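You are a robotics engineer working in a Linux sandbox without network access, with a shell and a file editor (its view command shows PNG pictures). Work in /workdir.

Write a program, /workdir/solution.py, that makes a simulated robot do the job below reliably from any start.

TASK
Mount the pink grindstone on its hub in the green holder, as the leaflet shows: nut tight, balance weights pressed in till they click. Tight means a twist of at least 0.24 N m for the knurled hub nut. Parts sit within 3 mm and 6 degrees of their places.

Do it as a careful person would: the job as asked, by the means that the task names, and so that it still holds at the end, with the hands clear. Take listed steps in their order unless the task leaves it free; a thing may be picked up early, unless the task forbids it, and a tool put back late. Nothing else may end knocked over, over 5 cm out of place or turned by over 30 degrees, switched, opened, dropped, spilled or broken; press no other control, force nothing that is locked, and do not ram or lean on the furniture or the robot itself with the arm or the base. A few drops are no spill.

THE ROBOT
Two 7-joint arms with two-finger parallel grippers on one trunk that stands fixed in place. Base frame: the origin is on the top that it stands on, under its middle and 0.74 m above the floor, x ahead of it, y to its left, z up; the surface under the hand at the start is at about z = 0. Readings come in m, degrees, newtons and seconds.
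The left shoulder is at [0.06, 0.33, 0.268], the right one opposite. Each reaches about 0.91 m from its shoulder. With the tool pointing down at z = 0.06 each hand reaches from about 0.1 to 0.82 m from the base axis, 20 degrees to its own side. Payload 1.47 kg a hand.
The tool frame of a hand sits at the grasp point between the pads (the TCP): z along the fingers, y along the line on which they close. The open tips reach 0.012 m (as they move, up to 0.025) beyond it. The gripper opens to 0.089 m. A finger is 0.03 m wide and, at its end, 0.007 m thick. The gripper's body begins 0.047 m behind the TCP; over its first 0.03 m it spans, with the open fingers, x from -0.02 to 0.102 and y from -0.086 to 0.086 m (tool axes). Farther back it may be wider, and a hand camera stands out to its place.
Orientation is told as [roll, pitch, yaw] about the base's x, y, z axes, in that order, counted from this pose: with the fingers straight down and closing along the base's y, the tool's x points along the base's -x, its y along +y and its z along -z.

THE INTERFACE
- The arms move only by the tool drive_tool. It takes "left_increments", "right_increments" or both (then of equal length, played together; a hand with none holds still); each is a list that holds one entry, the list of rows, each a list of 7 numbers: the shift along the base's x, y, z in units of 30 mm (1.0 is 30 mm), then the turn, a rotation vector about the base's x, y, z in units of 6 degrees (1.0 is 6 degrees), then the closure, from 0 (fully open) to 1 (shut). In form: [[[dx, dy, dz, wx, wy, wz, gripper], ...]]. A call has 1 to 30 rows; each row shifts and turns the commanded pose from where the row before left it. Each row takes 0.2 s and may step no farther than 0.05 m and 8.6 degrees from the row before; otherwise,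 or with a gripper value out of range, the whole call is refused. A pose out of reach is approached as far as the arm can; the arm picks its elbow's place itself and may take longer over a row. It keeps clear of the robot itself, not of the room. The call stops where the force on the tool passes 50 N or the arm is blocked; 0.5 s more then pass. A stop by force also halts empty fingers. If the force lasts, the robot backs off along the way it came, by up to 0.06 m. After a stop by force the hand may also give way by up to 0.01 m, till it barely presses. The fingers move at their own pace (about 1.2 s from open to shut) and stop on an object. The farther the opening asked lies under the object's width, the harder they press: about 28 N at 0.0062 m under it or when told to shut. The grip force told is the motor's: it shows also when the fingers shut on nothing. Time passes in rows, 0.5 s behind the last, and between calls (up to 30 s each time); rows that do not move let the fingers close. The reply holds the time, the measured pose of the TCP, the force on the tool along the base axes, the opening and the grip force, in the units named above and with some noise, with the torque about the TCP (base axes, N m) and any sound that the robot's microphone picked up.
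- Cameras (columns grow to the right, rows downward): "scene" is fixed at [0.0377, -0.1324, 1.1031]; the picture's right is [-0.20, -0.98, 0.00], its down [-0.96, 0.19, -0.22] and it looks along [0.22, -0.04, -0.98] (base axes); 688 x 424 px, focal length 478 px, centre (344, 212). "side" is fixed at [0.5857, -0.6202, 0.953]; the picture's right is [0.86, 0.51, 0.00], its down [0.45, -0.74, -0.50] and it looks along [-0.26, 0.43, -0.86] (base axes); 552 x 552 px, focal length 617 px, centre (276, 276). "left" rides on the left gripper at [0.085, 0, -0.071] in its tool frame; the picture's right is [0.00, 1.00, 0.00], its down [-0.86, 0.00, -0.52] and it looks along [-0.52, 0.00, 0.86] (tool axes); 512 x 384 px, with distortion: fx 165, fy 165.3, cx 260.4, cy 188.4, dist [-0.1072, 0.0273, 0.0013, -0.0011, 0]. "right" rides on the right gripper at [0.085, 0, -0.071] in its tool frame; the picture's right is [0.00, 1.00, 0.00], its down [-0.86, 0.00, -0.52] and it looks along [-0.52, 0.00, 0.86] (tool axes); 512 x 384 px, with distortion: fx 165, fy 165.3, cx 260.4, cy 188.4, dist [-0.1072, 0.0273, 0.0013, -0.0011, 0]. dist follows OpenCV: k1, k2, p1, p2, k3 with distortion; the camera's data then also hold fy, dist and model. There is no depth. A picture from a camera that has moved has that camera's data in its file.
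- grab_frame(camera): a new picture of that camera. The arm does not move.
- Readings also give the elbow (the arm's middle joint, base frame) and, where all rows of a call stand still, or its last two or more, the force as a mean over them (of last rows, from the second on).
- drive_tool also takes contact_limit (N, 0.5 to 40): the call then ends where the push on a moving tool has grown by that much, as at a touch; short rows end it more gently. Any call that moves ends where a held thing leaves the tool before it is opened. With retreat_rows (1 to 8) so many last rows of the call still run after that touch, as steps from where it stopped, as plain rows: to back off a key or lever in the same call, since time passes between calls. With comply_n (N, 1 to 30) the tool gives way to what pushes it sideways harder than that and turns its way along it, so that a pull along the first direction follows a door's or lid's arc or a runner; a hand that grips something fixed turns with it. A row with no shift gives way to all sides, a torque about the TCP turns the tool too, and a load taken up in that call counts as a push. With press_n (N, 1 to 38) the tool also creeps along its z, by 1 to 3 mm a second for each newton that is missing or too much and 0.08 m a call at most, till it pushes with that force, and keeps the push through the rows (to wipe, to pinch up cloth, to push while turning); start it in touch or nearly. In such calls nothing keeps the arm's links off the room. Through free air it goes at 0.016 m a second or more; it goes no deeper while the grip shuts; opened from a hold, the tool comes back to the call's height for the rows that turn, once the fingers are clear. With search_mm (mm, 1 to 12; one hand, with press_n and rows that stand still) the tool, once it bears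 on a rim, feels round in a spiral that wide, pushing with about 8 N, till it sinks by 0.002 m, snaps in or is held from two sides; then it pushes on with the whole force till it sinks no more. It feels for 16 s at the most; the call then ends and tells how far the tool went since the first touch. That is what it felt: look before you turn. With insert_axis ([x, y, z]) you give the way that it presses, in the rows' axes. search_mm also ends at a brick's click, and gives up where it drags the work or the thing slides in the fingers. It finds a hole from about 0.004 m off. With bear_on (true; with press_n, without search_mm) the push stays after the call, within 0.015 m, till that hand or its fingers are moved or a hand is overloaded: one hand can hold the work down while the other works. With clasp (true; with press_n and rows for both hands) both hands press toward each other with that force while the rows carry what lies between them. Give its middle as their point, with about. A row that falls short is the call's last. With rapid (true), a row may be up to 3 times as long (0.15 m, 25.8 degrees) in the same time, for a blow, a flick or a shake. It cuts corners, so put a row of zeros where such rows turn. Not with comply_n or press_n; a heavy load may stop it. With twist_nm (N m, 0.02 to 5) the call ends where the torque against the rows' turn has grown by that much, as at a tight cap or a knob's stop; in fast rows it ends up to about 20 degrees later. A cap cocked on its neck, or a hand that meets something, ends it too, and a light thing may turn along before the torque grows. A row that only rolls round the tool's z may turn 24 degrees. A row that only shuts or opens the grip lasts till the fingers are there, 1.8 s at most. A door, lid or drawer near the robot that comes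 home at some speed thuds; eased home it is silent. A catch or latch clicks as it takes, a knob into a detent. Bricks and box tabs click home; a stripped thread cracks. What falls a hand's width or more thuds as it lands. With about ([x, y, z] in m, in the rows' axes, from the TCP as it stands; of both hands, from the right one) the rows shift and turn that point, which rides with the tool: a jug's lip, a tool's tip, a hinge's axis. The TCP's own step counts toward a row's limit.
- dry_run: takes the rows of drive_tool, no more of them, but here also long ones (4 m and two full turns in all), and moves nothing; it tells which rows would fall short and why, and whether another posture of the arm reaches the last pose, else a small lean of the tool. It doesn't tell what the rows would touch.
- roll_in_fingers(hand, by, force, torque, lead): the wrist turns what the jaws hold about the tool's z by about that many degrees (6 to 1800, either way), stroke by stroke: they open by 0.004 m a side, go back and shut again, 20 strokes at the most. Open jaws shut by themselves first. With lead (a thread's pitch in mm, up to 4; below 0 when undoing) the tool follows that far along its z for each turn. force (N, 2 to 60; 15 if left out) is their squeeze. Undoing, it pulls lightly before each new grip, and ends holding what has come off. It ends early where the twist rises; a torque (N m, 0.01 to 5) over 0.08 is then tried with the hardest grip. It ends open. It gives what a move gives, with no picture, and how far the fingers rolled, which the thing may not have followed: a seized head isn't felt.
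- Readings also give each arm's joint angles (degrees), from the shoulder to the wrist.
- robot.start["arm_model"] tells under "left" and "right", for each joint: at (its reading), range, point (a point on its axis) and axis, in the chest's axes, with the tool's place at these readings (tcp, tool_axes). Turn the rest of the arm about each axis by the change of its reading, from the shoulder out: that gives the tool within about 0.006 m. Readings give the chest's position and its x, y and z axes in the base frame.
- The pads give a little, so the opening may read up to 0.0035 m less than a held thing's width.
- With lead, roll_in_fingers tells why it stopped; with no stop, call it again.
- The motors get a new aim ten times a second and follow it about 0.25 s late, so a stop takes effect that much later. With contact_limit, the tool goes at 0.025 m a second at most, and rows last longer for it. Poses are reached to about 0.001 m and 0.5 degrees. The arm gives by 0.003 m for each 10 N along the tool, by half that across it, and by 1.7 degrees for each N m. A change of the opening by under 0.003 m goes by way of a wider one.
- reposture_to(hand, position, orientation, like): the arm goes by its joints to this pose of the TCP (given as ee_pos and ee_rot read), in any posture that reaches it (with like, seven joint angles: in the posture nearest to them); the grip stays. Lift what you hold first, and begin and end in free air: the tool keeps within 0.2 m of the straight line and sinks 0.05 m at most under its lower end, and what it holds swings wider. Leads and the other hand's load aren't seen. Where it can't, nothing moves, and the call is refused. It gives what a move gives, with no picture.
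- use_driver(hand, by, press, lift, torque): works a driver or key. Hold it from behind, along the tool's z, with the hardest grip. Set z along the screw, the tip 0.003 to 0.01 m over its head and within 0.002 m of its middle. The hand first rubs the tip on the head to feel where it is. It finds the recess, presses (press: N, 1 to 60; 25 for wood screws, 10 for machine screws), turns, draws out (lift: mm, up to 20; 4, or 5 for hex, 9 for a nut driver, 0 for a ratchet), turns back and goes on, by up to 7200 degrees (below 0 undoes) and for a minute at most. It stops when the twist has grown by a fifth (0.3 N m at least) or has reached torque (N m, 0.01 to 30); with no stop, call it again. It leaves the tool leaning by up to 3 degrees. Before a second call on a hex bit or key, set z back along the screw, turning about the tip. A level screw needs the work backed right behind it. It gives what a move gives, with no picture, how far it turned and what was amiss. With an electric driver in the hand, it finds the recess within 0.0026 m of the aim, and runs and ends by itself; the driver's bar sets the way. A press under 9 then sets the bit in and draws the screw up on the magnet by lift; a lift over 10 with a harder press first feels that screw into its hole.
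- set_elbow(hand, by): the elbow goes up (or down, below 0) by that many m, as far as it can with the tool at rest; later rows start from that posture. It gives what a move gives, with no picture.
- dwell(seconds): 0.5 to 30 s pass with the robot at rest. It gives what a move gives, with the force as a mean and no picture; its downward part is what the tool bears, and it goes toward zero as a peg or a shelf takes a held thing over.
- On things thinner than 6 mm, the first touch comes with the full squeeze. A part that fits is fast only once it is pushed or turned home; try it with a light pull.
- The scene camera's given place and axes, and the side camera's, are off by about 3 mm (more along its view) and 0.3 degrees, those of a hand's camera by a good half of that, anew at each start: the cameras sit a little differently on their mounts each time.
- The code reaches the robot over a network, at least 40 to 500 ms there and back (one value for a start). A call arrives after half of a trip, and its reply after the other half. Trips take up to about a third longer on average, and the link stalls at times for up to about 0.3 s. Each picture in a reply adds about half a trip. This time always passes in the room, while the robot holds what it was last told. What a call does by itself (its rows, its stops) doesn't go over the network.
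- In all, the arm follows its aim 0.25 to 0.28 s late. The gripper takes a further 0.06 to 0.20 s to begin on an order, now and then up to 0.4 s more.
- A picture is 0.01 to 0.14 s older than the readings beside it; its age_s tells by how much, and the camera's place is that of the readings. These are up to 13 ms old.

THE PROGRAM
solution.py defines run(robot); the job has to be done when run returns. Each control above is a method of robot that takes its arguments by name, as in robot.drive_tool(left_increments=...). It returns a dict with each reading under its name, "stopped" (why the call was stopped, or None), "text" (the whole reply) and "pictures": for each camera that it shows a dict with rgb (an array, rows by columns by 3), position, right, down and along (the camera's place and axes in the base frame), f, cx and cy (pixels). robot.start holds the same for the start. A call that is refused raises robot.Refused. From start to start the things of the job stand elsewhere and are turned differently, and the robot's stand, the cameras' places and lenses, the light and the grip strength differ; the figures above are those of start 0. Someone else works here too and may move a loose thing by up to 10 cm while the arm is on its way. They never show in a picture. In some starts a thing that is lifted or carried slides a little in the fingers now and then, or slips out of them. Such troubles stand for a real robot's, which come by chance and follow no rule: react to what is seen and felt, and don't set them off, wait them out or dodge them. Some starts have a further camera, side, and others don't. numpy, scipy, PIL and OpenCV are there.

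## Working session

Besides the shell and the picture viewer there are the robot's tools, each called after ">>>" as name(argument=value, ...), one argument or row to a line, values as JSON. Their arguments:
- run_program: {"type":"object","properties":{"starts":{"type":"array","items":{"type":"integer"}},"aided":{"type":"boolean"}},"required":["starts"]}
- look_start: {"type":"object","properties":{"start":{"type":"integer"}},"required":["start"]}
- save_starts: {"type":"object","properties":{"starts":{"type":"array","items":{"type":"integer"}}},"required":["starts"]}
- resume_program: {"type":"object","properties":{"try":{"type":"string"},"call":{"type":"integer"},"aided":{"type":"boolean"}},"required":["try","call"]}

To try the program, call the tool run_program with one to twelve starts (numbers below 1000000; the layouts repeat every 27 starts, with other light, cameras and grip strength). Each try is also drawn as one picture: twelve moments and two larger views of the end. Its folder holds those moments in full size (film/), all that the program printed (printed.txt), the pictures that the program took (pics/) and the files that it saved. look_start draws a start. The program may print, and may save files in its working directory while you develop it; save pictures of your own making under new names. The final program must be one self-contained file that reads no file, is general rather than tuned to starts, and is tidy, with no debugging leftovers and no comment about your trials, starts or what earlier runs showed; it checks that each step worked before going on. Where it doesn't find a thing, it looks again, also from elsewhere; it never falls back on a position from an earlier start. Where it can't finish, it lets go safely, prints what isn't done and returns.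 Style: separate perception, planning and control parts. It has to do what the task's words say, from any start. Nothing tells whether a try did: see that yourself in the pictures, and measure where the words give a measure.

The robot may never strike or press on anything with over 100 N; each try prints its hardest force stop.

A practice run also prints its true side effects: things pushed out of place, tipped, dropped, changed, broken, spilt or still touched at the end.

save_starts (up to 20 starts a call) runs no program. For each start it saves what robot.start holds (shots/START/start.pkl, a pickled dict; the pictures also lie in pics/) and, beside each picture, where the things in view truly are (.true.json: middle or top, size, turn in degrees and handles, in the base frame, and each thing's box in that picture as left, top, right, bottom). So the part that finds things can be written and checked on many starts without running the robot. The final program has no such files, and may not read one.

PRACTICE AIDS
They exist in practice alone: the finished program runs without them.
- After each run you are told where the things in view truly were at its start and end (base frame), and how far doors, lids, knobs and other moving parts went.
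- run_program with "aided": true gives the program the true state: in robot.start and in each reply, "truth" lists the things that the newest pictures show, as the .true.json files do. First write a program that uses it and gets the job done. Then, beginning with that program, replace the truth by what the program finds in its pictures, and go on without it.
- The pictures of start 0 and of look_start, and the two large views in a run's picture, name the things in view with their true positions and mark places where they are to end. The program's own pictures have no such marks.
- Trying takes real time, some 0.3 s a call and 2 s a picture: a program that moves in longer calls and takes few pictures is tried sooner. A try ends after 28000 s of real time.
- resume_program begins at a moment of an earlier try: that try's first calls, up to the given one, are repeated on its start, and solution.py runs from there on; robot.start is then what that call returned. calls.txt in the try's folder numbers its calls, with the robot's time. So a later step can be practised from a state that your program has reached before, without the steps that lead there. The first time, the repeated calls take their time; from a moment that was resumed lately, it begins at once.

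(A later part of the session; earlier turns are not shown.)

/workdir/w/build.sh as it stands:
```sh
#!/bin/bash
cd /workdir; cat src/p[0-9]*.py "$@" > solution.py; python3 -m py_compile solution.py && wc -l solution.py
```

>>> run_program(
  starts=[113,114,115,116,117,118,119,120,121,123,124,125],
)

```text
start 113: the program ran to its end; ended at 831 s after 397 calls; force stops 0; side effects: none; picture: runs/039_start113/film.png
truly, at the start (base frame, m): wheel hub middle [0.256, -0.047, 0.035], turned -19.0 degrees; blue card blotter middle [0.171, 0.128, 0.021], turned -73.0 degrees; pink grindstone middle [0.563, -0.324, 0.038], turned -17.0 degrees; blue card blotter middle [0.198, 0.036, 0.021], turned -73.0 degrees; outer flange middle [0.122, -0.032, 0.006], turned -5.0 degrees; knurled hub nut middle [0.19, -0.123, 0.01], turned 6.0 degrees; brass balance weight middle [0.494, -0.129, 0.012], turned -71.0 degrees; brass balance weight middle [0.343, -0.047, 0.012], turned -32.0 degrees; brass balance weight middle [0.412, -0.073, 0.012], turned 11.0 degrees; weight block middle [0.47, -0.393, 0.007], turned -45.0 degrees; leaflet middle [0.587, 0.044, 0.133], turned -47.0 degrees; wheel rest middle [0.563, -0.324, 0.019], turned -17.0 degrees
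truly, at the end (base frame, m): wheel hub middle [0.357, -0.173, 0.066], turned -47.0 degrees; blue card blotter middle [0.357, -0.173, 0.056], turned -153.0 degrees; pink grindstone middle [0.357, -0.174, 0.065], turned -30.0 degrees; blue card blotter middle [0.357, -0.173, 0.073], turned -92.0 degrees; outer flange middle [0.357, -0.174, 0.08], turned 38.0 degrees; knurled hub nut middle [0.357, -0.173, 0.095], turned 17.0 degrees; brass balance weight middle [0.335, -0.177, 0.091], turned -125.0 degrees; brass balance weight middle [0.365, -0.154, 0.091], turned -54.0 degrees; brass balance weight middle [0.37, -0.191, 0.091], turned -104.0 degrees; blotter board middle [0.185, 0.082, 0.013], turned -73.0 degrees; weight block middle [0.47, -0.393, 0.007], turned -45.0 degrees
Done: hub into the holder.
Done: first blotter on.
Done: stone on.
Done: second blotter on.
Done: outer flange on.
Done: nut on the stud.
Done: nut tight.
Done: first weight in.
Setback: the weight is no longer where it was seen.
Done: second weight in.
Setback: the weight first had to be moved to where there is more room.
Done: third weight in.

start 114: the program ran to its end; ended at 828 s after 386 calls; force stops 0; side effects: none; picture: runs/039_start114/film.png
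truly, at the start (base frame, m): wheel hub middle [0.443, -0.076, 0.035], turned 82.0 degrees; blue card blotter middle [0.289, 0.267, 0.021], turned -123.0 degrees; pink grindstone middle [0.406, -0.228, 0.038], turned -92.0 degrees; blue card blotter middle [0.237, 0.187, 0.021], turned -123.0 degrees; outer flange middle [0.381, 0.051, 0.006], turned 39.0 degrees; knurled hub nut middle [0.221, -0.203, 0.01], turned 10.0 degrees; brass balance weight middle [0.153, -0.167, 0.012], turned 49.0 degrees; brass balance weight middle [0.304, -0.345, 0.012], turned -87.0 degrees; brass balance weight middle [0.191, -0.088, 0.012], turned 72.0 degrees; leaflet middle [0.64, -0.025, 0.133], turned -92.0 degrees; wheel rest middle [0.406, -0.228, 0.019], turned -92.0 degrees; black crate middle [0.67, -0.485, 0.052], turned -87.0 degrees; weight block middle [0.255, -0.31, 0.007], turned -90.0 degrees; blotter board middle [0.263, 0.227, 0.013], turned -123.0 degrees
truly, at the end (base frame, m): wheel hub middle [0.33, -0.075, 0.066], turned 88.0 degrees; blue card blotter middle [0.33, -0.075, 0.056], turned 159.0 degrees; pink grindstone middle [0.33, -0.075, 0.065], turned -84.0 degrees; blue card blotter middle [0.33, -0.075, 0.073], turned -124.0 degrees; outer flange middle [0.33, -0.075, 0.08], turned 26.0 degrees; knurled hub nut middle [0.33, -0.075, 0.095], turned -20.0 degrees; brass balance weight middle [0.309, -0.073, 0.091], turned 119.0 degrees; brass balance weight middle [0.34, -0.095, 0.091], turned -152.0 degrees; brass balance weight middle [0.343, -0.057, 0.091], turned 136.0 degrees; blotter board middle [0.263, 0.227, 0.013], turned -123.0 degrees; weight block middle [0.255, -0.31, 0.007], turned -90.0 degrees; wheel rest middle [0.406, -0.228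, 0.019], turned -92.0 degrees
Done: hub into the holder.
Done: first blotter on.
Done: stone on.
Done: second blotter on.
Setback: the flange is no longer where it was seen.
Done: outer flange on.
Done: nut on the stud.
Done: nut tight.
Done: first weight in.
Done: second weight in.
Done: third weight in.

start 115: the program ran to its end; ended at 811 s after 421 calls; force stops 0; side effects: none; picture: runs/039_start115/film.png
truly, at the start (base frame, m): wheel hub middle [0.441, 0.088, 0.035], turned 70.0 degrees; blue card blotter middle [0.477, 0.292, 0.021], turned -125.0 degrees; pink grindstone middle [0.399, -0.308, 0.038], turned -86.0 degrees; blue card blotter middle [0.422, 0.213, 0.021], turned -125.0 degrees; outer flange middle [0.183, 0.081, 0.006], turned 56.0 degrees; knurled hub nut middle [0.461, -0.075, 0.01], turned -66.0 degrees; brass balance weight middle [0.416, -0.028, 0.012], turned 163.0 degrees; brass balance weight middle [0.346, -0.205, 0.012], turned 1.0 degrees; brass balance weight middle [0.425, -0.139, 0.012], turned -45.0 degrees; wheel rest middle [0.399, -0.308, 0.019], turned -86.0 degrees; blotter board middle [0.45, 0.252, 0.013], turned -125.0 degrees; leaflet middle [0.647, -0.057, 0.133], turned -90.0 degrees; weight block middle [0.255, -0.31, 0.007], turned -90.0 degrees
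truly, at the end (base frame, m): wheel hub middle [0.33, -0.075, 0.066], turned 91.0 degrees; blue card blotter middle [0.33, -0.075, 0.073], turned -169.0 degrees; pink grindstone middle [0.33, -0.075, 0.065], turned -80.0 degrees; blue card blotter middle [0.33, -0.075, 0.056], turned -136.0 degrees; outer flange middle [0.33, -0.075, 0.08], turned 42.0 degrees; knurled hub nut middle [0.33, -0.075, 0.095], turned -80.0 degrees; brass balance weight middle [0.337, -0.054, 0.091], turned -155.0 degrees; brass balance weight middle [0.344, -0.091, 0.091], turned 43.0 degrees; brass balance weight middle [0.309, -0.079, 0.091], turned -156.0 degrees; weight block middle [0.255, -0.31, 0.007], turned -90.0 degrees; wheel rest middle [0.4, -0.308, 0.019], turned -86.0 degrees
Done: hub into the holder.
Done: first blotter on.
Done: stone on.
Done: second blotter on.
Done: outer flange on.
Done: nut on the stud.
Done: nut tight.
Done: first weight in.
Setback: the weight is no longer where it was seen.
Done: second weight in.
Setback: the weight first had to be moved to where there is more room.
Done: third weight in.

start 116: the program ran to its end; ended at 765 s after 357 calls; force stops 0; side effects: none; picture: runs/039_start116/film.png
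truly, at the start (base frame, m): wheel hub middle [0.359, 0.399, 0.035], turned 25.0 degrees; blue card blotter middle [0.262, 0.235, 0.021], turned -108.0 degrees; pink grindstone middle [0.323, -0.284, 0.038], turned -88.0 degrees; blue card blotter middle [0.233, 0.144, 0.021], turned -108.0 degrees; outer flange middle [0.169, 0.038, 0.006], turned 19.0 degrees; knurled hub nut middle [0.182, -0.184, 0.01], turned -146.0 degrees; brass balance weight middle [0.178, -0.117, 0.012], turned 119.0 degrees; brass balance weight middle [0.339, -0.174, 0.012], turned 121.0 degrees; brass balance weight middle [0.43, -0.298, 0.012], turned 166.0 degrees; wheel rest middle [0.323, -0.284, 0.019], turned -88.0 degrees; black crate middle [0.67, -0.485, 0.052], turned -87.0 degrees; weight block middle [0.255, -0.31, 0.007], turned -90.0 degrees; blotter board middle [0.248, 0.19, 0.013], turned -108.0 degrees; leaflet middle [0.644, -0.066, 0.133], turned -98.0 degrees
truly, at the end (base frame, m): wheel hub middle [0.33, -0.075, 0.066], turned -88.0 degrees; blue card blotter middle [0.33, -0.075, 0.056], turned 179.0 degrees; pink grindstone middle [0.33, -0.075, 0.065], turned -86.0 degrees; blue card blotter middle [0.33, -0.075, 0.073], turned -137.0 degrees; outer flange middle [0.33, -0.075, 0.08], turned 5.0 degrees; knurled hub nut middle [0.33, -0.075, 0.095], turned -135.0 degrees; brass balance weight middle [0.348, -0.062, 0.091], turned 138.0 degrees; brass balance weight middle [0.332, -0.096, 0.091], turned 126.0 degrees; brass balance weight middle [0.31, -0.066, 0.091], turned -85.0 degrees; weight block middle [0.255, -0.31, 0.007], turned -90.0 degrees; wheel rest middle [0.323, -0.284, 0.019], turned -88.0 degrees; blotter board middle [0.248, 0.19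, 0.013], turned -108.0 degrees
Done: hub into the holder.
Done: first blotter on.
Done: stone on.
Done: second blotter on.
Done: outer flange on.
Done: nut on the stud.
Done: nut tight.
Done: first weight in.
Done: second weight in.
Done: third weight in.

start 117: the program ran to its end; ended at 761 s after 360 calls; force stops 0; side effects: none; picture: runs/039_start117/film.png
truly, at the start (base frame, m): wheel hub middle [0.294, -0.062, 0.035], turned -104.0 degrees; blue card blotter middle [0.144, 0.092, 0.021], turned -31.0 degrees; pink grindstone middle [0.525, -0.268, 0.038], turned -62.0 degrees; blue card blotter middle [0.226, 0.042, 0.021], turned -31.0 degrees; outer flange middle [0.207, -0.186, 0.006], turned -121.0 degrees; knurled hub nut middle [0.594, -0.334, 0.01], turned -158.0 degrees; brass balance weight middle [0.285, -0.323, 0.012], turned -103.0 degrees; brass balance weight middle [0.274, -0.23, 0.012], turned -8.0 degrees; brass balance weight middle [0.437, -0.128, 0.012], turned 101.0 degrees; leaflet middle [0.534, 0.056, 0.133], turned -49.0 degrees; weight block middle [0.47, -0.393, 0.007], turned -45.0 degrees; wheel rest middle [0.525, -0.268, 0.019], turned -62.0 degrees; blotter board middle [0.185, 0.067, 0.013], turned -31.0 degrees
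truly, at the end (base frame, m): wheel hub middle [0.357, -0.173, 0.066], turned -137.0 degrees; blue card blotter middle [0.357, -0.173, 0.056], turned -79.0 degrees; pink grindstone middle [0.357, -0.174, 0.065], turned -85.0 degrees; blue card blotter middle [0.357, -0.174, 0.073], turned -77.0 degrees; outer flange middle [0.357, -0.174, 0.08], turned -107.0 degrees; knurled hub nut middle [0.357, -0.173, 0.095], turned -144.0 degrees; brass balance weight middle [0.373, -0.159, 0.091], turned -91.0 degrees; brass balance weight middle [0.337, -0.167, 0.091], turned -55.0 degrees; brass balance weight middle [0.362, -0.195, 0.091], turned -6.0 degrees; blotter board middle [0.185, 0.067, 0.013], turned -31.0 degrees; leaflet middle [0.534, 0.056, 0.133], turned -49.0 degrees
Done: hub into the holder.
Done: first blotter on.
Done: stone on.
Done: second blotter on.
Done: outer flange on.
Done: nut on the stud.
Done: nut tight.
Done: first weight in.
Done: second weight in.
Done: third weight in.

start 118: the program ran to its end; ended at 765 s after 402 calls; force stops 0; side effects: none; picture: runs/039_start118/film.png
truly, at the start (base frame, m): wheel hub middle [0.203, 0.226, 0.035], turned -147.0 degrees; blue card blotter middle [0.433, 0.235, 0.021], turned -104.0 degrees; pink grindstone middle [0.369, -0.309, 0.038], turned -99.0 degrees; blue card blotter middle [0.41, 0.142, 0.021], turned -104.0 degrees; outer flange middle [0.279, 0.067, 0.006], turned -123.0 degrees; knurled hub nut middle [0.13, -0.104, 0.01], turned -11.0 degrees; brass balance weight middle [0.21, -0.262, 0.012], turned 159.0 degrees; brass balance weight middle [0.32, -0.198, 0.012], turned -134.0 degrees; brass balance weight middle [0.179, -0.137, 0.012],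 turned -69.0 degrees; wheel rest middle [0.369, -0.309, 0.019], turned -99.0 degrees; leaflet middle [0.634, -0.068, 0.133], turned -94.0 degrees; blotter board middle [0.422, 0.189, 0.013], turned -104.0 degrees; weight block middle [0.255, -0.31, 0.007], turned -90.0 degrees; black crate middle [0.67, -0.485, 0.052], turned -87.0 degrees
truly, at the end (base frame, m): wheel hub middle [0.33, -0.075, 0.066], turned 178.0 degrees; blue card blotter middle [0.33, -0.075, 0.056], turned -136.0 degrees; pink grindstone middle [0.33, -0.075, 0.065], turned -94.0 degrees; blue card blotter middle [0.329, -0.075, 0.073], turned -91.0 degrees; outer flange middle [0.33, -0.075, 0.08], turned -155.0 degrees; knurled hub nut middle [0.33, -0.075, 0.095], turned 17.0 degrees; brass balance weight middle [0.321, -0.056, 0.091], turned 165.0 degrees; brass balance weight middle [0.317, -0.093, 0.091], turned -163.0 degrees; brass balance weight middle [0.351, -0.077, 0.091], turned -90.0 degrees; weight block middle [0.255, -0.31, 0.007], turned -90.0 degrees; blotter board middle [0.422, 0.189, 0.013], turned -104.0 degrees; wheel rest middle [0.369, -0.309, 0.019], turned -99.0 degrees
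Done: hub into the holder.
Done: first blotter on.
Done: stone on.
Done: second blotter on.
Done: outer flange on.
Done: nut on the stud.
Done: nut tight.
Done: first weight in.
Done: second weight in.
Done: third weight in.

start 119: the program ran to its end; ended at 869 s after 379 calls; force stops 0; side effects: none; picture: runs/039_start119/film.png
truly, at the start (base frame, m): wheel hub middle [0.285, 0.159, 0.035], turned -95.0 degrees; blue card blotter middle [0.225, 0.031, 0.021], turned -25.0 degrees; pink grindstone middle [0.565, -0.278, 0.038], turned -47.0 degrees; blue card blotter middle [0.312, -0.01, 0.021], turned -25.0 degrees; outer flange middle [0.236, -0.213, 0.006], turned 66.0 degrees; knurled hub nut middle [0.589, -0.396, 0.01], turned -125.0 degrees; brass balance weight middle [0.194, -0.158, 0.012], turned 142.0 degrees; brass balance weight middle [0.457, -0.556, 0.012], turned -136.0 degrees; brass balance weight middle [0.316, -0.391, 0.012], turned 146.0 degrees; leaflet middle [0.581, 0.042, 0.133], turned -39.0 degrees; blotter board middle [0.269, 0.01, 0.013], turned -25.0 degrees; wheel rest middle [0.565, -0.278, 0.019], turned -47.0 degrees; weight block middle [0.47, -0.392, 0.007], turned -45.0 degrees
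truly, at the end (base frame, m): wheel hub middle [0.357, -0.173, 0.066], turned 133.0 degrees; blue card blotter middle [0.356, -0.173, 0.073], turned -72.0 degrees; pink grindstone middle [0.357, -0.174, 0.065], turned -52.0 degrees; blue card blotter middle [0.357, -0.174, 0.056], turned -12.0 degrees; outer flange middle [0.357, -0.173, 0.08], turned 94.0 degrees; knurled hub nut middle [0.357, -0.173, 0.095], turned -80.0 degrees; brass balance weight middle [0.379, -0.172, 0.091], turned 146.0 degrees; brass balance weight middle [0.345, -0.155, 0.091], turned -27.0 degrees; brass balance weight middle [0.348, -0.193, 0.091], turned 44.0 degrees; blotter board middle [0.269, 0.01, 0.013], turned -25.0 degrees; weight block middle [0.47, -0.392, 0.007], turned -45.0 degrees; leaflet middle [0.581, 0.042, 0.133], turned -39.0 degrees; wheel rest middle [0.565, -0.278, 0.019], turned -46.0 degrees
Setback: the hub is no longer where it was seen.
Done: hub into the holder.
Done: first blotter on.
Done: stone on.
Done: second blotter on.
Done: outer flange on.
Done: nut on the stud.
Done: nut tight.
Done: first weight in.
Done: second weight in.
Done: third weight in.

start 120: the simulator could not run this start; take another

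start 121: the program ran to its end; ended at 773 s after 405 calls; force stops 0; side effects: none; picture: runs/039_start121/film.png
truly, at the start (base frame, m): wheel hub middle [0.285, 0.4, 0.035], turned -32.0 degrees; blue card blotter middle [0.405, 0.295, 0.021], turned -83.0 degrees; pink grindstone middle [0.343, -0.242, 0.038], turned -78.0 degrees; blue card blotter middle [0.416, 0.199, 0.021], turned -83.0 degrees; outer flange middle [0.269, 0.156, 0.006], turned -163.0 degrees; knurled hub nut middle [0.22, -0.008, 0.01], turned -92.0 degrees; brass balance weight middle [0.206, -0.311, 0.012], turned -134.0 degrees; brass balance weight middle [0.294, -0.4, 0.012], turned -115.0 degrees; brass balance weight middle [0.417, -0.047, 0.012], turned -124.0 degrees; wheel rest middle [0.343, -0.242, 0.019], turned -78.0 degrees; weight block middle [0.255, -0.31, 0.007], turned -90.0 degrees; leaflet middle [0.575, 0.047, 0.133], turned -90.0 degrees; blotter board middle [0.411, 0.247, 0.013], turned -83.0 degrees
truly, at the end (base frame, m): wheel hub middle [0.33, -0.075, 0.066], turned -92.0 degrees; blue card blotter middle [0.33, -0.075, 0.073], turned -114.0 degrees; pink grindstone middle [0.33, -0.075, 0.065], turned -80.0 degrees; blue card blotter middle [0.33, -0.075, 0.056], turned -99.0 degrees; outer flange middle [0.33, -0.075, 0.08], turned 162.0 degrees; knurled hub nut middle [0.33, -0.075, 0.095], turned -93.0 degrees; brass balance weight middle [0.345, -0.091, 0.091], turned 179.0 degrees; brass balance weight middle [0.337, -0.055, 0.091], turned -12.0 degrees; brass balance weight middle [0.309, -0.08, 0.091], turned 176.0 degrees; blotter board middle [0.411, 0.247, 0.013], turned -83.0 degrees; weight block middle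 [0.255, -0.31, 0.007], turned -90.0 degrees; leaflet middle [0.575, 0.047, 0.133], turned -90.0 degrees
Done: hub into the holder.
Done: first blotter on.
Done: stone on.
Done: second blotter on.
Done: outer flange on.
Done: nut on the stud.
Done: nut tight.
Done: first weight in.
Done: second weight in.
Done: third weight in.

start 123: the program ran to its end; ended at 986 s after 469 calls; force stops 0; side effects: none; picture: runs/039_start123/film.png
truly, at the start (base frame, m): wheel hub middle [0.305, -0.002, 0.035], turned 6.0 degrees; blue card blotter middle [0.082, 0.075, 0.021], turned -27.0 degrees; pink grindstone middle [0.548, -0.29, 0.038], turned -61.0 degrees; blue card blotter middle [0.167, 0.032, 0.021], turned -27.0 degrees; outer flange middle [0.11, -0.092, 0.006], turned -161.0 degrees; knurled hub nut middle [0.274, -0.116, 0.01], turned 157.0 degrees; brass balance weight middle [0.49, -0.131, 0.012], turned 58.0 degrees; brass balance weight middle [0.265, -0.192, 0.012], turned -118.0 degrees; brass balance weight middle [0.42, -0.093, 0.012], turned 33.0 degrees; leaflet middle [0.553, 0.073, 0.133], turned -40.0 degrees; weight block middle [0.47, -0.393, 0.007], turned -45.0 degrees; wheel rest middle [0.548, -0.29, 0.019], turned -61.0 degrees
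truly, at the end (base frame, m): wheel hub middle [0.357, -0.173, 0.066], turned -47.0 degrees; blue card blotter middle [0.357, -0.174, 0.056], turned -59.0 degrees; pink grindstone middle [0.357, -0.174, 0.065], turned -78.0 degrees; blue card blotter middle [0.357, -0.173, 0.073], turned -105.0 degrees; outer flange middle [0.357, -0.173, 0.08], turned -152.0 degrees; knurled hub nut middle [0.357, -0.173, 0.095], turned 138.0 degrees; brass balance weight middle [0.379, -0.174, 0.091], turned 11.0 degrees; brass balance weight middle [0.347, -0.154, 0.091], turned 180.0 degrees; brass balance weight middle [0.346, -0.191, 0.091], turned -134.0 degrees; blotter board middle [0.124, 0.054, 0.013], turned -27.0 degrees; weight block middle [0.47, -0.393, 0.007], turned -45.0 degrees; wheel rest middle [0.548, -0.29, 0.019], turned -61.0 degrees; leaflet middle [0.553, 0.073, 0.133], turned -40.0 degrees
Setback: the hub slipped out of the left hand.
Setback: the hub slipped out of the left hand.
Done: hub into the holder.
Done: first blotter on.
Done: stone on.
Done: second blotter on.
Setback: the flange slipped out of the left hand.
Setback: the flange slipped out of the left hand.
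Done: outer flange on.
Done: nut on the stud.
Done: nut tight.
Done: first weight in.
Done: second weight in.
Done: third weight in.

start 124: the program ran to its end; ended at 895 s after 439 calls; force stops 0; side effects: none; picture: runs/039_start124/film.png
truly, at the start (base frame, m): wheel hub middle [0.306, 0.339, 0.035], turned 113.0 degrees; blue card blotter middle [0.245, 0.134, 0.021], turned -100.0 degrees; pink grindstone middle [0.345, -0.351, 0.038], turned -81.0 degrees; blue card blotter middle [0.229, 0.04, 0.021], turned -100.0 degrees; outer flange middle [0.361, 0.039, 0.006], turned -52.0 degrees; knurled hub nut middle [0.222, -0.241, 0.01], turned 68.0 degrees; brass balance weight middle [0.134, -0.491, 0.012], turned -173.0 degrees; brass balance weight middle [0.207, -0.03, 0.012], turned -173.0 degrees; brass balance weight middle [0.364, -0.119, 0.006], turned 90.0 degrees; leaflet middle [0.531, -0.016, 0.133], turned -95.0 degrees; wheel rest middle [0.345, -0.351, 0.019], turned -81.0 degrees; weight block middle [0.205, -0.36, 0.007], turned -90.0 degrees; blotter board middle [0.237, 0.087, 0.013], turned -100.0 degrees; black crate middle [0.62, -0.535, 0.052], turned -87.0 degrees
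truly, at the end (base frame, m): wheel hub middle [0.28, -0.125, 0.066], turned 88.0 degrees; blue card blotter middle [0.28, -0.125, 0.056], turned -117.0 degrees; pink grindstone middle [0.28, -0.125, 0.065], turned -82.0 degrees; blue card blotter middle [0.28, -0.125, 0.073], turned -133.0 degrees; outer flange middle [0.28, -0.125, 0.08], turned -80.0 degrees; knurled hub nut middle [0.28, -0.125, 0.095], turned 83.0 degrees; brass balance weight middle [0.259, -0.129, 0.091], turned 74.0 degrees; brass balance weight middle [0.294, -0.142, 0.091], turned 180.0 degrees; brass balance weight middle [0.288, -0.105, 0.091], turned 34.0 degrees; blotter board middle [0.237, 0.087, 0.013], turned -100.0 degrees; weight block middle [0.205, -0.36, 0.007], turned -90.0 degrees; wheel rest middle [0.344, -0.351, 0.019], turned -81.0 degrees; leaflet middle [0.531, -0.016, 0.133], turned -95.0 degrees
Done: hub into the holder.
Done: first blotter on.
Done: stone on.
Done: second blotter on.
Setback: the flange is no longer where it was seen.
Done: outer flange on.
Done: nut on the stud.
Done: nut tight.
Done: first weight in.
Done: second weight in.
Done: third weight in.

start 125: the program ran to its end; ended at 912 s after 473 calls; force stops 0; side effects: none; picture: runs/039_start125/film.png
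truly, at the start (base frame, m): wheel hub middle [0.161, -0.083, 0.035], turned -50.0 degrees; blue card blotter middle [0.165, 0.151, 0.021], turned -49.0 degrees; pink grindstone middle [0.512, -0.32, 0.038], turned -65.0 degrees; blue card blotter middle [0.228, 0.079, 0.021], turned -49.0 degrees; outer flange middle [0.147, -0.198, 0.006], turned 57.0 degrees; knurled hub nut middle [0.459, -0.122, 0.01], turned -172.0 degrees; brass balance weight middle [0.257, -0.099, 0.012], turned -95.0 degrees; brass balance weight middle [0.402, -0.248, 0.012], turned -47.0 degrees; brass balance weight middle [0.352, -0.369, 0.012], turned 104.0 degrees; leaflet middle [0.475, 0.059, 0.133], turned -47.0 degrees; weight block middle [0.47, -0.393, 0.007], turned -45.0 degrees; wheel rest middle [0.512, -0.32, 0.019], turned -65.0 degrees; blotter board middle [0.197, 0.115, 0.013], turned -49.0 degrees
truly, at the end (base frame, m): wheel hub middle [0.357, -0.173, 0.066], turned -47.0 degrees; blue card blotter middle [0.358, -0.173, 0.056], turned -92.0 degrees; pink grindstone middle [0.357, -0.174, 0.065], turned -67.0 degrees; blue card blotter middle [0.357, -0.173, 0.073], turned -82.0 degrees; outer flange middle [0.357, -0.174, 0.08], turned 72.0 degrees; knurled hub nut middle [0.357, -0.173, 0.095], turned 157.0 degrees; brass balance weight middle [0.341, -0.188, 0.091], turned 93.0 degrees; brass balance weight middle [0.378, -0.181, 0.091], turned -4.0 degrees; brass balance weight middle [0.353, -0.152, 0.091], turned -167.0 degrees; weight block middle [0.47, -0.393, 0.007], turned -45.0 degrees; wheel rest middle [0.511, -0.321, 0.019], turned -65.0 degrees; blotter board middle [0.197, 0.115, 0.013], turned -49.0 degrees; leaflet middle [0.475, 0.059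, 0.133], turned -47.0 degrees
Done: hub into the holder.
Done: first blotter on.
Done: stone on.
Done: second blotter on.
Done: outer flange on.
Done: nut on the stud.
Done: nut tight.
Setback: the weight is no longer where it was seen.
Done: first weight in.
Done: second weight in.
Setback: the weight first had to be moved to where there is more room.
Setback: the weight first had to be moved to where there is more room.
Setback: the weight first had to be moved to where there is more room.
Done: third weight in.
```

```bash
cd /workdir; cp solution.py w/solution_039.py; w/build.sh w/dbg.py w/trace.py
```

```text
2613 solution.py
```

>>> run_program(
  starts=[123,125,106,122,133,149,160,176],
  aided=true,
)

```text
start 123: the program ran to its end; ended at 830 s after 383 calls; force stops 0; side effects: none; picture: runs/040_start123/film.png
truly, at the start (base frame, m): wheel hub middle [0.305, -0.002, 0.035], turned 6.0 degrees; blue card blotter middle [0.082, 0.075, 0.021], turned -27.0 degrees; pink grindstone middle [0.548, -0.29, 0.038], turned -61.0 degrees; blue card blotter middle [0.167, 0.032, 0.021], turned -27.0 degrees; outer flange middle [0.11, -0.092, 0.006], turned -161.0 degrees; knurled hub nut middle [0.274, -0.116, 0.01], turned 157.0 degrees; brass balance weight middle [0.49, -0.131, 0.012], turned 58.0 degrees; brass balance weight middle [0.265, -0.192, 0.012], turned -118.0 degrees; brass balance weight middle [0.42, -0.093, 0.012], turned 33.0 degrees; leaflet middle [0.553, 0.073, 0.133], turned -40.0 degrees; weight block middle [0.47, -0.393, 0.007], turned -45.0 degrees; wheel rest middle [0.548, -0.29, 0.019], turned -61.0 degrees
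truly, at the end (base frame, m): wheel hub middle [0.357, -0.174, 0.066], turned -44.0 degrees; blue card blotter middle [0.357, -0.174, 0.056], turned -57.0 degrees; pink grindstone middle [0.357, -0.174, 0.065], turned -75.0 degrees; blue card blotter middle [0.357, -0.174, 0.073], turned -104.0 degrees; outer flange middle [0.357, -0.173, 0.08], turned -148.0 degrees; knurled hub nut middle [0.357, -0.174, 0.095], turned 144.0 degrees; brass balance weight middle [0.379, -0.172, 0.091], turned 15.0 degrees; brass balance weight middle [0.346, -0.155, 0.091], turned -179.0 degrees; brass balance weight middle [0.347, -0.192, 0.091], turned -130.0 degrees; weight block middle [0.47, -0.393, 0.007], turned -45.0 degrees; blotter board middle [0.124, 0.054, 0.013], turned -27.0 degrees; leaflet middle [0.553, 0.073, 0.133], turned -40.0 degrees; wheel rest middle [0.548, -0.29, 0.019], turned -61.0 degrees
Setback: the hub slipped out of the left hand.

start 125: the program ran to its end; ended at 884 s after 444 calls; force stops 0; side effects: none; picture: runs/040_start125/film.png
truly, at the start (base frame, m): wheel hub middle [0.161, -0.083, 0.035], turned -50.0 degrees; blue card blotter middle [0.165, 0.151, 0.021], turned -49.0 degrees; pink grindstone middle [0.512, -0.32, 0.038], turned -65.0 degrees; blue card blotter middle [0.228, 0.079, 0.021], turned -49.0 degrees; outer flange middle [0.147, -0.198, 0.006], turned 57.0 degrees; knurled hub nut middle [0.459, -0.122, 0.01], turned -172.0 degrees; brass balance weight middle [0.257, -0.099, 0.012], turned -95.0 degrees; brass balance weight middle [0.402, -0.248, 0.012], turned -47.0 degrees; brass balance weight middle [0.352, -0.369, 0.012], turned 104.0 degrees; leaflet middle [0.475, 0.059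, 0.133], turned -47.0 degrees; weight block middle [0.47, -0.393, 0.007], turned -45.0 degrees; wheel rest middle [0.512, -0.32, 0.019], turned -65.0 degrees; blotter board middle [0.197, 0.115, 0.013], turned -49.0 degrees
truly, at the end (base frame, m): wheel hub middle [0.357, -0.173, 0.066], turned 43.0 degrees; blue card blotter middle [0.357, -0.174, 0.056], turned -94.0 degrees; pink grindstone middle [0.357, -0.173, 0.065], turned -67.0 degrees; blue card blotter middle [0.357, -0.173, 0.073], turned -82.0 degrees; outer flange middle [0.357, -0.173, 0.08], turned 71.0 degrees; knurled hub nut middle [0.357, -0.173, 0.095], turned 172.0 degrees; brass balance weight middle [0.341, -0.187, 0.091], turned -25.0 degrees; brass balance weight middle [0.378, -0.18, 0.091], turned 131.0 degrees; brass balance weight middle [0.353, -0.152, 0.091], turned -170.0 degrees; blotter board middle [0.197, 0.115, 0.013], turned -49.0 degrees; leaflet middle [0.475, 0.059, 0.133], turned -47.0 degrees; weight block middle [0.47, -0.393, 0.007], turned -45.0 degrees; wheel rest middle [0.512, -0.32, 0.019], turned -65.0 degrees
Setback: the weight is no longer where it was seen.
Setback: the weight first had to be moved to where there is more room.

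start 106: the program ran to its end; ended at 773 s after 400 calls; force stops 0; side effects: none; picture: runs/040_start106/film.png
truly, at the start (base frame, m): wheel hub middle [0.128, -0.24, 0.035], turned -138.0 degrees; blue card blotter middle [0.217, 0.064, 0.021], turned -45.0 degrees; pink grindstone middle [0.574, -0.3, 0.038], turned -41.0 degrees; blue card blotter middle [0.285, -0.004, 0.021], turned -45.0 degrees; outer flange middle [0.454, -0.082, 0.006], turned -6.0 degrees; knurled hub nut middle [0.312, -0.071, 0.01], turned -122.0 degrees; brass balance weight middle [0.334, -0.289, 0.012], turned -109.0 degrees; brass balance weight middle [0.361, -0.388, 0.012], turned 47.0 degrees; brass balance weight middle [0.31, -0.214, 0.012], turned -92.0 degrees; leaflet middle [0.511, 0.094, 0.133], turned -42.0 degrees; wheel rest middle [0.574, -0.3, 0.019], turned -41.0 degrees; weight block middle [0.47, -0.392, 0.007], turned -45.0 degrees; blotter board middle [0.251, 0.03, 0.013], turned -45.0 degrees; black crate middle [0.887, -0.223, 0.052], turned -42.0 degrees
truly, at the end (base frame, m): wheel hub middle [0.357, -0.173, 0.066], turned 135.0 degrees; blue card blotter middle [0.358, -0.173, 0.073], turned -60.0 degrees; pink grindstone middle [0.357, -0.174, 0.065], turned -66.0 degrees; blue card blotter middle [0.357, -0.174, 0.056], turned -29.0 degrees; outer flange middle [0.357, -0.173, 0.08], turned -6.0 degrees; knurled hub nut middle [0.357, -0.173, 0.095], turned -139.0 degrees; brass balance weight middle [0.355, -0.195, 0.091], turned -100.0 degrees; brass balance weight middle [0.34, -0.16, 0.091], turned -65.0 degrees; brass balance weight middle [0.377, -0.164, 0.091], turned -8.0 degrees; blotter board middle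 [0.251, 0.03, 0.013], turned -45.0 degrees; leaflet middle [0.511, 0.094, 0.133], turned -42.0 degrees; weight block middle [0.47, -0.392, 0.007], turned -45.0 degrees; wheel rest middle [0.574, -0.3, 0.019], turned -41.0 degrees
Setback: the nut is no longer where it was seen.

start 122: the program ran to its end; ended at 723 s after 385 calls; force stops 0; side effects: none; picture: runs/040_start122/film.png
truly, at the start (base frame, m): wheel hub middle [0.267, -0.022, 0.035], turned 91.0 degrees; blue card blotter middle [0.116, 0.11, 0.021], turned -59.0 degrees; pink grindstone middle [0.518, -0.274, 0.038], turned -75.0 degrees; blue card blotter middle [0.166, 0.028, 0.021], turned -59.0 degrees; outer flange middle [0.185, -0.109, 0.006], turned -26.0 degrees; knurled hub nut middle [0.571, -0.436, 0.01], turned 3.0 degrees; brass balance weight middle [0.263, -0.289, 0.012], turned -107.0 degrees; brass balance weight middle [0.454, -0.148, 0.012], turned 46.0 degrees; brass balance weight middle [0.226, -0.33, 0.012], turned -105.0 degrees; leaflet middle [0.491, 0.105, 0.133], turned -43.0 degrees; wheel rest middle [0.518, -0.274, 0.019], turned -75.0 degrees; weight block middle [0.47, -0.392, 0.007], turned -45.0 degrees; black crate middle [0.887, -0.223, 0.052], turned -42.0 degrees; blotter board middle [0.141, 0.069, 0.013], turned -59.0 degrees
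truly, at the end (base frame, m): wheel hub middle [0.357, -0.173, 0.066], turned 134.0 degrees; blue card blotter middle [0.356, -0.174, 0.056], turned -90.0 degrees; pink grindstone middle [0.357, -0.173, 0.065], turned -85.0 degrees; blue card blotter middle [0.357, -0.173, 0.073], turned -137.0 degrees; outer flange middle [0.357, -0.173, 0.08], turned -15.0 degrees; knurled hub nut middle [0.357, -0.173, 0.095], turned -1.0 degrees; brass balance weight middle [0.352, -0.194, 0.091], turned -159.0 degrees; brass balance weight middle [0.378, -0.168, 0.091], turned 47.0 degrees; brass balance weight middle [0.342, -0.158, 0.091], turned -12.0 degrees; blotter board middle [0.141, 0.069, 0.013], turned -59.0 degrees; leaflet middle [0.491, 0.105, 0.133], turned -43.0 degrees
Setback: the flange is no longer where it was seen.

start 133: the program ran to its end; ended at 688 s after 277 calls; force stops 0; side effects: none; picture: runs/040_start133/film.png
truly, at the start (base frame, m): wheel hub middle [0.128, -0.24, 0.035], turned -138.0 degrees; blue card blotter middle [0.217, 0.064, 0.021], turned -45.0 degrees; pink grindstone middle [0.574, -0.3, 0.038], turned -41.0 degrees; blue card blotter middle [0.285, -0.004, 0.021], turned -45.0 degrees; outer flange middle [0.454, -0.082, 0.006], turned -6.0 degrees; knurled hub nut middle [0.312, -0.071, 0.01], turned -122.0 degrees; brass balance weight middle [0.334, -0.289, 0.012], turned -109.0 degrees; brass balance weight middle [0.361, -0.388, 0.012], turned 47.0 degrees; brass balance weight middle [0.31, -0.214, 0.012], turned -92.0 degrees; leaflet middle [0.511, 0.094, 0.133], turned -42.0 degrees; weight block middle [0.47, -0.392, 0.007], turned -45.0 degrees; wheel rest middle [0.574, -0.3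, 0.019], turned -41.0 degrees; blotter board middle [0.251, 0.03, 0.013], turned -45.0 degrees
truly, at the end (base frame, m): wheel hub middle [0.357, -0.168, 0.076], turned 92.0 degrees; blue card blotter middle [0.217, 0.064, 0.021], turned -45.0 degrees; pink grindstone middle [0.574, -0.3, 0.038], turned -41.0 degrees; blue card blotter middle [0.285, -0.004, 0.021], turned -45.0 degrees; outer flange middle [0.454, -0.082, 0.006], turned -6.0 degrees; knurled hub nut middle [0.312, -0.071, 0.01], turned -122.0 degrees; brass balance weight middle [0.334, -0.289, 0.012], turned -109.0 degrees; brass balance weight middle [0.361, -0.388, 0.012], turned 47.0 degrees; brass balance weight middle [0.31, -0.214, 0.012], turned -92.0 degrees; blotter board middle [0.251, 0.03, 0.013], turned -45.0 degrees; leaflet middle [0.511, 0.094, 0.133], turned -42.0 degrees
Stopped: no loose hub is to be seen in a pose from which it can be mounted. Not done: hub into the holder, first blotter on, stone on, second blotter on, outer flange on, nut on the stud, nut tight, first weight in, second weight in, third weight in.

start 149: the simulator could not run this start; take another

start 160: the program ran to its end; ended at 942 s after 515 calls; force stops 0; side effects: none; picture: runs/040_start160/film.png
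truly, at the start (base frame, m): wheel hub middle [0.128, -0.24, 0.035], turned -138.0 degrees; blue card blotter middle [0.217, 0.064, 0.021], turned -45.0 degrees; pink grindstone middle [0.574, -0.3, 0.038], turned -41.0 degrees; blue card blotter middle [0.285, -0.004, 0.021], turned -45.0 degrees; outer flange middle [0.454, -0.082, 0.006], turned -6.0 degrees; knurled hub nut middle [0.312, -0.071, 0.01], turned -122.0 degrees; brass balance weight middle [0.334, -0.289, 0.012], turned -109.0 degrees; brass balance weight middle [0.361, -0.388, 0.012], turned 47.0 degrees; brass balance weight middle [0.31, -0.214, 0.012], turned -92.0 degrees; leaflet middle [0.511, 0.094, 0.133], turned -42.0 degrees; wheel rest middle [0.574, -0.3, 0.019], turned -41.0 degrees; weight block middle [0.47, -0.392, 0.007], turned -45.0 degrees; blotter board middle [0.251, 0.03, 0.013], turned -45.0 degrees; black crate middle [0.887, -0.223, 0.052], turned -42.0 degrees
truly, at the end (base frame, m): wheel hub middle [0.357, -0.173, 0.066], turned 136.0 degrees; blue card blotter middle [0.357, -0.174, 0.073], turned -90.0 degrees; pink grindstone middle [0.357, -0.174, 0.065], turned -67.0 degrees; blue card blotter middle [0.357, -0.173, 0.056], turned -29.0 degrees; outer flange middle [0.357, -0.173, 0.08], turned -7.0 degrees; knurled hub nut middle [0.357, -0.173, 0.095], turned -135.0 degrees; brass balance weight middle [0.355, -0.195, 0.091], turned -102.0 degrees; brass balance weight middle [0.34, -0.16, 0.091], turned 20.0 degrees; brass balance weight middle [0.377, -0.164, 0.091], turned -10.0 degrees; weight block middle [0.47, -0.392, 0.007], turned -45.0 degrees; wheel rest middle [0.574, -0.3, 0.019], turned -42.0 degrees
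Setback: the hub slipped out of the left hand.
Setback: the flange slipped out of the left hand.
Setback: the weight slipped out of the right hand.
Setback: the weight first had to be moved to where there is more room.

start 176: the program ran to its end; ended at 748 s after 397 calls; force stops 0; side effects: none; picture: runs/040_start176/film.png
truly, at the start (base frame, m): wheel hub middle [0.267, -0.022, 0.035], turned 91.0 degrees; blue card blotter middle [0.116, 0.11, 0.021], turned -59.0 degrees; pink grindstone middle [0.518, -0.274, 0.038], turned -75.0 degrees; blue card blotter middle [0.166, 0.028, 0.021], turned -59.0 degrees; outer flange middle [0.185, -0.109, 0.006], turned -26.0 degrees; knurled hub nut middle [0.571, -0.436, 0.01], turned 3.0 degrees; brass balance weight middle [0.263, -0.289, 0.012], turned -107.0 degrees; brass balance weight middle [0.454, -0.148, 0.012], turned 46.0 degrees; brass balance weight middle [0.226, -0.33, 0.012], turned -105.0 degrees; leaflet middle [0.491, 0.105, 0.133], turned -43.0 degrees; weight block middle [0.47, -0.392, 0.007], turned -45.0 degrees; wheel rest middle [0.518, -0.274, 0.019], turned -75.0 degrees; blotter board middle [0.141, 0.069, 0.013], turned -59.0 degrees
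truly, at the end (base frame, m): wheel hub middle [0.357, -0.173, 0.066], turned 137.0 degrees; blue card blotter middle [0.357, -0.173, 0.056], turned -97.0 degrees; pink grindstone middle [0.357, -0.173, 0.065], turned -83.0 degrees; blue card blotter middle [0.357, -0.174, 0.073], turned -71.0 degrees; outer flange middle [0.357, -0.174, 0.08], turned -39.0 degrees; knurled hub nut middle [0.357, -0.173, 0.095], turned 4.0 degrees; brass balance weight middle [0.344, -0.191, 0.091], turned 170.0 degrees; brass balance weight middle [0.379, -0.177, 0.091], turned 22.0 degrees; brass balance weight middle [0.349, -0.153, 0.091], turned -39.0 degrees; blotter board middle [0.141, 0.069, 0.013], turned -59.0 degrees; leaflet middle [0.491, 0.105, 0.133], turned -43.0 degrees; weight block middle [0.47, -0.392, 0.007], turned -45.0 degrees
Setback: the hub slipped out of the left hand.
```

```bash
cd /workdir; python3 w/sm.py 040 | cut -c1-520; n=$(grep -n ">> grasp" runs/040_start133/log.txt | head -1 | cut -d: -f1); sed -n "$n,$((n+75))p" runs/040_start133/log.txt | grep -v "dwell\|SHARE" | cut -c1-200
```

```text
106 hu:r-30 | bl:l0 | set_aside we:l0 st:-0.009 | bl:r0 | fl:l15 | nu:l15 search_near {the nut is no longer where it was seen.} nu:l15 | | we:l0 (snap) | we:l0 (snap) | we:r0 (snap) |
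122 hu:l0 | bl:r0 | st:-0.009 | bl:r0 | fl:l0 search_near {the flange is no longer where it was seen.} fl:l0 | nu:r0 | | we:l0 (snap) | we:l15 (snap) | we:r-15 (snap) |
123 hu:l0 {the hub slipped out of the left hand.} search_near hu:l0 | bl:r0 | st:-0.009 | bl:r0 | fl:l0 | nu:l15 | | we:l0 (snap) | we:l0 (snap) | we:r0 (snap) |
125 hu:l0 !inspect hu:l20 | bl:r0 | st:-0.009 | bl:r0 | fl:l-15 srch | nu:l0 | | we:l0 (snap) | we:r0 (snap) | we:r-15 search_near {the weight is no longer where it was seen.} set_aside we:r30 {the weight first had to be moved to where there is more ro} we:r45 (snap) |
133 search_bench hu:r-30 slid3 search_near !inspect search_bench search_near search_near search_near search_near search_near search_near search_near search_near search_near search_near search_near search_near search_near search_near search_near {Stopped: no loose hub is to be seen in a pose from which it can be mounted. Not done: h}
160 hu:r-30 !inspect hu:l-12 {the hub slipped out of the left hand.} | bl:l0 !inspect press | set_aside we:l0 st:-0.009 | bl:r0 | fl:l15 {the flange slipped out of the left hand.} search_near fl:l0 | nu:l15 | | we:l-0 (snap) | we:l0 (snap) | we:r0 (thud) {the weight slipped out of the right hand.} search_near set_aside we:r-15 {the weight first had to be moved to where there is more ro} we:r45 (snap) |
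176 hu:l0 (thud) {the hub slipped out of the left hand.} search_near !inspect hu:l0 | bl:r0 | st:-0.009 | bl:r0 | fl:l0 | nu:r0 | | we:l0 (snap) | we:l15 (snap) | we:r-15 (snap) |
>> grasp [hub [ 127.5 -241.2    0. ] ax [0. 0.]; right [ 165. -176.  181.] yaw -120 pitch -30 c1.7; hub [25.1  0.  52.8] ax [-28.6   0. ]]
   view 25 right persist/mount_hub/fetch/take_up/grasp
   FIT confirm hub [ 124.9 -239.8    0. ] ax [0. 0.] s0.48 ERR [-3.1  0.2 -0.5] tilt 0 yaw -138.0
    164.2 drive r  [ 142.  -209.3  110. ] [-0.4, -29.9, -119.7] F [-0.8, -0.2, 0.1] Mz 0.04 w 0.0392 0.1  
   view 26 right persist/mount_hub/fetch/take_up/grasp
   FIT confirm hub [ 121.  -245.8    0. ] ax [0. 0.] s0.46 ERR [-7.  -5.8 -0.5] tilt 0 yaw -138.0
    169.9 drive r contact_limit=5 [ 122.8 -242.    58.5] [0.0, -30.0, -120.2] F [-0.7, -0.3, -0.5] Mz 0.0 w 0.0392 0.0  
    171.5 drive r  [ 123.  -241.6   58.6] [0.0, -30.4, -120.2] F [0.2, 0.4, 0.2] Mz 0.0 w 0.0249 22.6  
    173.1 drive r  [ 123.8 -242.1   67.2] [0.0, -30.4, -120.3] F [-1.3, 0.9, -4.0] Mz 0.02 w 0.0249 22.2  
    175.6 drive r  [ 165.3 -175.7  180.6] [0.1, -30.1, -120.2] F [0.3, 0.0, -3.5] Mz -0.02 w 0.0249 22.1  
<< grasp True
    178.0 repos r  [ 359.7 -170.7  182.4] [-0.1, -30.0, -149.8] F [-0.2, 0.4, -3.6] Mz 0.05 w 0.0249 22.5 dq3 
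   view 27 right persist/mount_hub/bring/check_grip
   FIT check_grip hub [ 355.  -171.1  120.5] ax [ 0.  -0.1] s0.27 ERR [-8.  -2.2 -3. ] tilt 1 yaw -167.0
   HELD hub moved [ 1.5 -1.8  2.7] pitch -30.0 -> -30.0 before: ERR [-7.1 -3.8  0.1] tilt 1 yaw -167.0
    184.5 drive r contact_limit=6 [ 362.9 -173.5  119.5] [-0.1, -30.0, -150.2] F [0.1, 0.5, -3.8] Mz 0.03 w 0.0249 22.8  
    185.9 drive r contact_limit=6 [ 362.  -172.2  119.4] [-0.1, -30.1, -149.8] F [1.1, 0.1, -4.3] Mz -0.01 w 0.0249 22.7  
   view 28 right persist/mount_hub/bring/check_grip
   FIT check_grip hub [ 357.3 -172.8   57.6] ax [ 0.1 -0. ] s0.33 ERR [-7.6 -2.8 -2.9] tilt 0 yaw -167.0
   HELD hub moved [ 0. -0.  0.] pitch -30.0 -> -30.0 before: ERR [-7.6 -2.8 -2.9] tilt 0 yaw -167.0
    189.1 drive r contact_limit=6 [ 360.8 -172.8  109.3] [0.4, -29.9, -150.0] F [0.3, 0.7, -3.5] Mz -0.03 w 0.0249 22.4  
    190.5 drive r contact_limit=6 [ 361.9 -172.5  110.4] [-0.1, -30.1, -150.3] F [0.1, -0.3, -4.5] Mz -0.02 w 0.0249 22.0  
<< rise 0.0167
    192.5 drive r contact_limit=5 [ 361.7 -172.4  103.5] [-0.1, -30.2, -150.3] F [-0.8, 0.3, -3.2] Mz 0.02 w 0.0249 22.3  STOP stopped in row 6 (right hand): the force on the tool changed by as much a
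<< rise 0.0098
    199.3 drive r press_n=6 twist_nm=0.15 [ 356.4 -178.4  103.7] [-0.1, -29.8, 110.2] F [1.9, -0.7, 1.7] Mz -0.02 w 0.0249 27.7  
    202.0 drive r press_n=6 [ 356.6 -178.4  103.7] [0.1, -29.8, 109.6] F [-0.1, 0.5, 1.8] Mz -0.03 w 0.0249 27.6  
>> release [right]
    204.2 drive r  [ 355.6 -178.5  103.9] [0.0, -29.8, 109.7] F [0.0, 0.4, 0.0] Mz 0.0 w 0.0392 0.0  
    206.0 drive r  [ 360.3 -186.2  116.8] [0.0, -29.8, 109.7] F [0.4, 0.7, 0.0] Mz -0.01 w 0.0392 0.1  
    207.5 drive r  [ 360.6 -186.   153.5] [0.0, -29.8, 109.7] F [0.9, -0.4, -0.1] Mz -0.02 w 0.0392 0.0  
<< release hub [ 356.9 -174.    42. ] ax [0.  0.2]
>> inspect [hub; 0.0320]
    209.1 repos r  [ 309.1 -164.9  154.3] [0.1, 0.1, 139.6] F [0.6, -0.3, -0.9] Mz 0.0 w 0.0392 0.1 dq2 
   view 29 right persist/inspect/circle_stack/look_from
    212.8 repos r  [ 309.6 -164.   154.1] [0.1, 0.0, -160.4] F [0.3, 0.2, -0.2] Mz -0.05 w 0.0392 0.1 dq1 
   view 30 right persist/inspect/circle_stack/look_from
   FIT inspect hub [ 348.5 -181.9   36.7] ax [ 0.7 18.5] s0.42 ERR [-8.1 -2.8 -6.6] tilt 24 yaw 92.0
>> search_near [[ 0.3489 -0.1708  0.0694]]
    217.6 repos r  [ 244.9 -132.5  162. ] [0.0, 5.1, -150.0] F [0.5, 1.0, 0.2] Mz -0.02 w 0.0392 0.1 dq1 
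   view 31 right persist/inspect/lose/search_for/search_near/look_from
    221.6 repos r  [ 238.5 -395.7  388.5] [0.0, 0.0, 160.0] F [-0.1, 0.1, -0.1] Mz 0.0 w 0.0392 0.0 dq1 
    223.6 repos l  [ 268.7 -155.9  162. ] [-0.1, 4.7, 104.9] F [1.3, 0.3, 1.4] Mz 0.02 w 0.0887 0.1 dq1 
   view 32 left persist/inspect/lose/search_for/search_near/look_from
    226.4 repos l  [ 386.6 -139.2  162.3] [0.3, 4.9, 119.8] F [0.1, -0.5, -0.2] Mz 0.0 w 0.0887 0.0 dq1 
   view 33 left persist/inspect/lose/search_for/search_near/look_from
   FIT fit_fallen hub [478.6 -44.1   9.5] ax [20.7 25.5] s0.24 ERR [134.  139.3 -38.3] tilt 24 yaw 92.0
   FIT fit_fallen hub [453.  -84.1   9.5] ax [-18.2 -27.3] s0.39 ERR [ 85.1  67.4 -38.3] tilt 24 yaw 92.0
   FIT fit_fallen hub [283.2 -43.3  36.1] ax [ 36.2 -36.6] s0.25 ERR [-52.  102.6 -55. ] tilt 24 yaw 92.0
   FIT find_propped hub [ 348.3 -193.7   48.3] ax [11.5 37.7] s0.33 ERR [-1.8 -3.  -2.7] tilt 24 yaw 92.0
   FIT fit_fallen blotter [284.9  -3.9  19.4] ax [-0.3  1. ] s0.81 ERR [-0.1  0.1 -0.6] tilt 0 yaw -45.0
   FIT fit_fallen nut [536.4 -59.6  14.5] ax [-31.6 -47.8] s0.19 ERR [219.5   3.8   4.5] tilt 0 yaw -122.0
   FIT fit_fallen nut [428.7  -0.2  14.5] ax [50.9 26.3] s0.22 ERR [124.7  74.9   4.5] tilt 0 yaw -122.0
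   FIT fit_fallen nut [310.  -64.7  14.5] ax [  5.1 -57.1] s0.34 ERR [-1.2 -2.6  4.5] tilt 0 yaw -122.0
   FIT fit_fallen nut [460.8   8.8  14.5] ax [57.2 -3.9] s0.27 ERR [157.8  79.2   4.5] tilt 0 yaw -122.0
   FIT fit_fallen nut [499.6 -34.   14.5] ax [-8.5 56.7] s0.15 ERR [186.3  45.9   4.5] tilt 0 yaw -122.0
   FIT fit_fallen weight [ 330.1 -276.3    6. ] ax [ -1.3 -57.3] s0.33 ERR [-4.2  1.2 -6. ] tilt 0 yaw -109.0
   FIT fit_fallen weight [ 322.4 -213.3    6. ] ax [-57.   -6.2] s0.38 ERR [ 0.9 -0.5 -6. ] tilt 0 yaw -92.0
   FIT fit_fallen weight [ 447.6 -346.9    6. ] ax [-43.4 -37.5] s0.42 ERR [77.9 33.6 -6. ] tilt 0 yaw 47.0
>> note [[blotter [285.1  -4.5  20. ] ax [0. 0.]; flange [453.8 -83.    0. ] ax [0. 0.]; nut [311.9 -71.2   0. ] ax [0. 0.]; weight [ 308.9 -214.9    0. ] ax [0. 0.]; weight [ 333.4 -288.9    0. ] ax 
<< inspect False
>> search_bench []
   cpu 34.9
    260.4 repos l  [ 36.   87.6 311.7] [-0.2, 5.3, 90.1] F [-0.6, -0.4, 0.1] Mz 0.0 w 0.0887 0.2 dq3 
    261.9 repos l  [ 36.6  86.8 192.1] [-0.1, 5.1, 90.2] F [0.3, 0.2, -0.6] Mz 0.01 w 0.0887 0.2 dq2 
```

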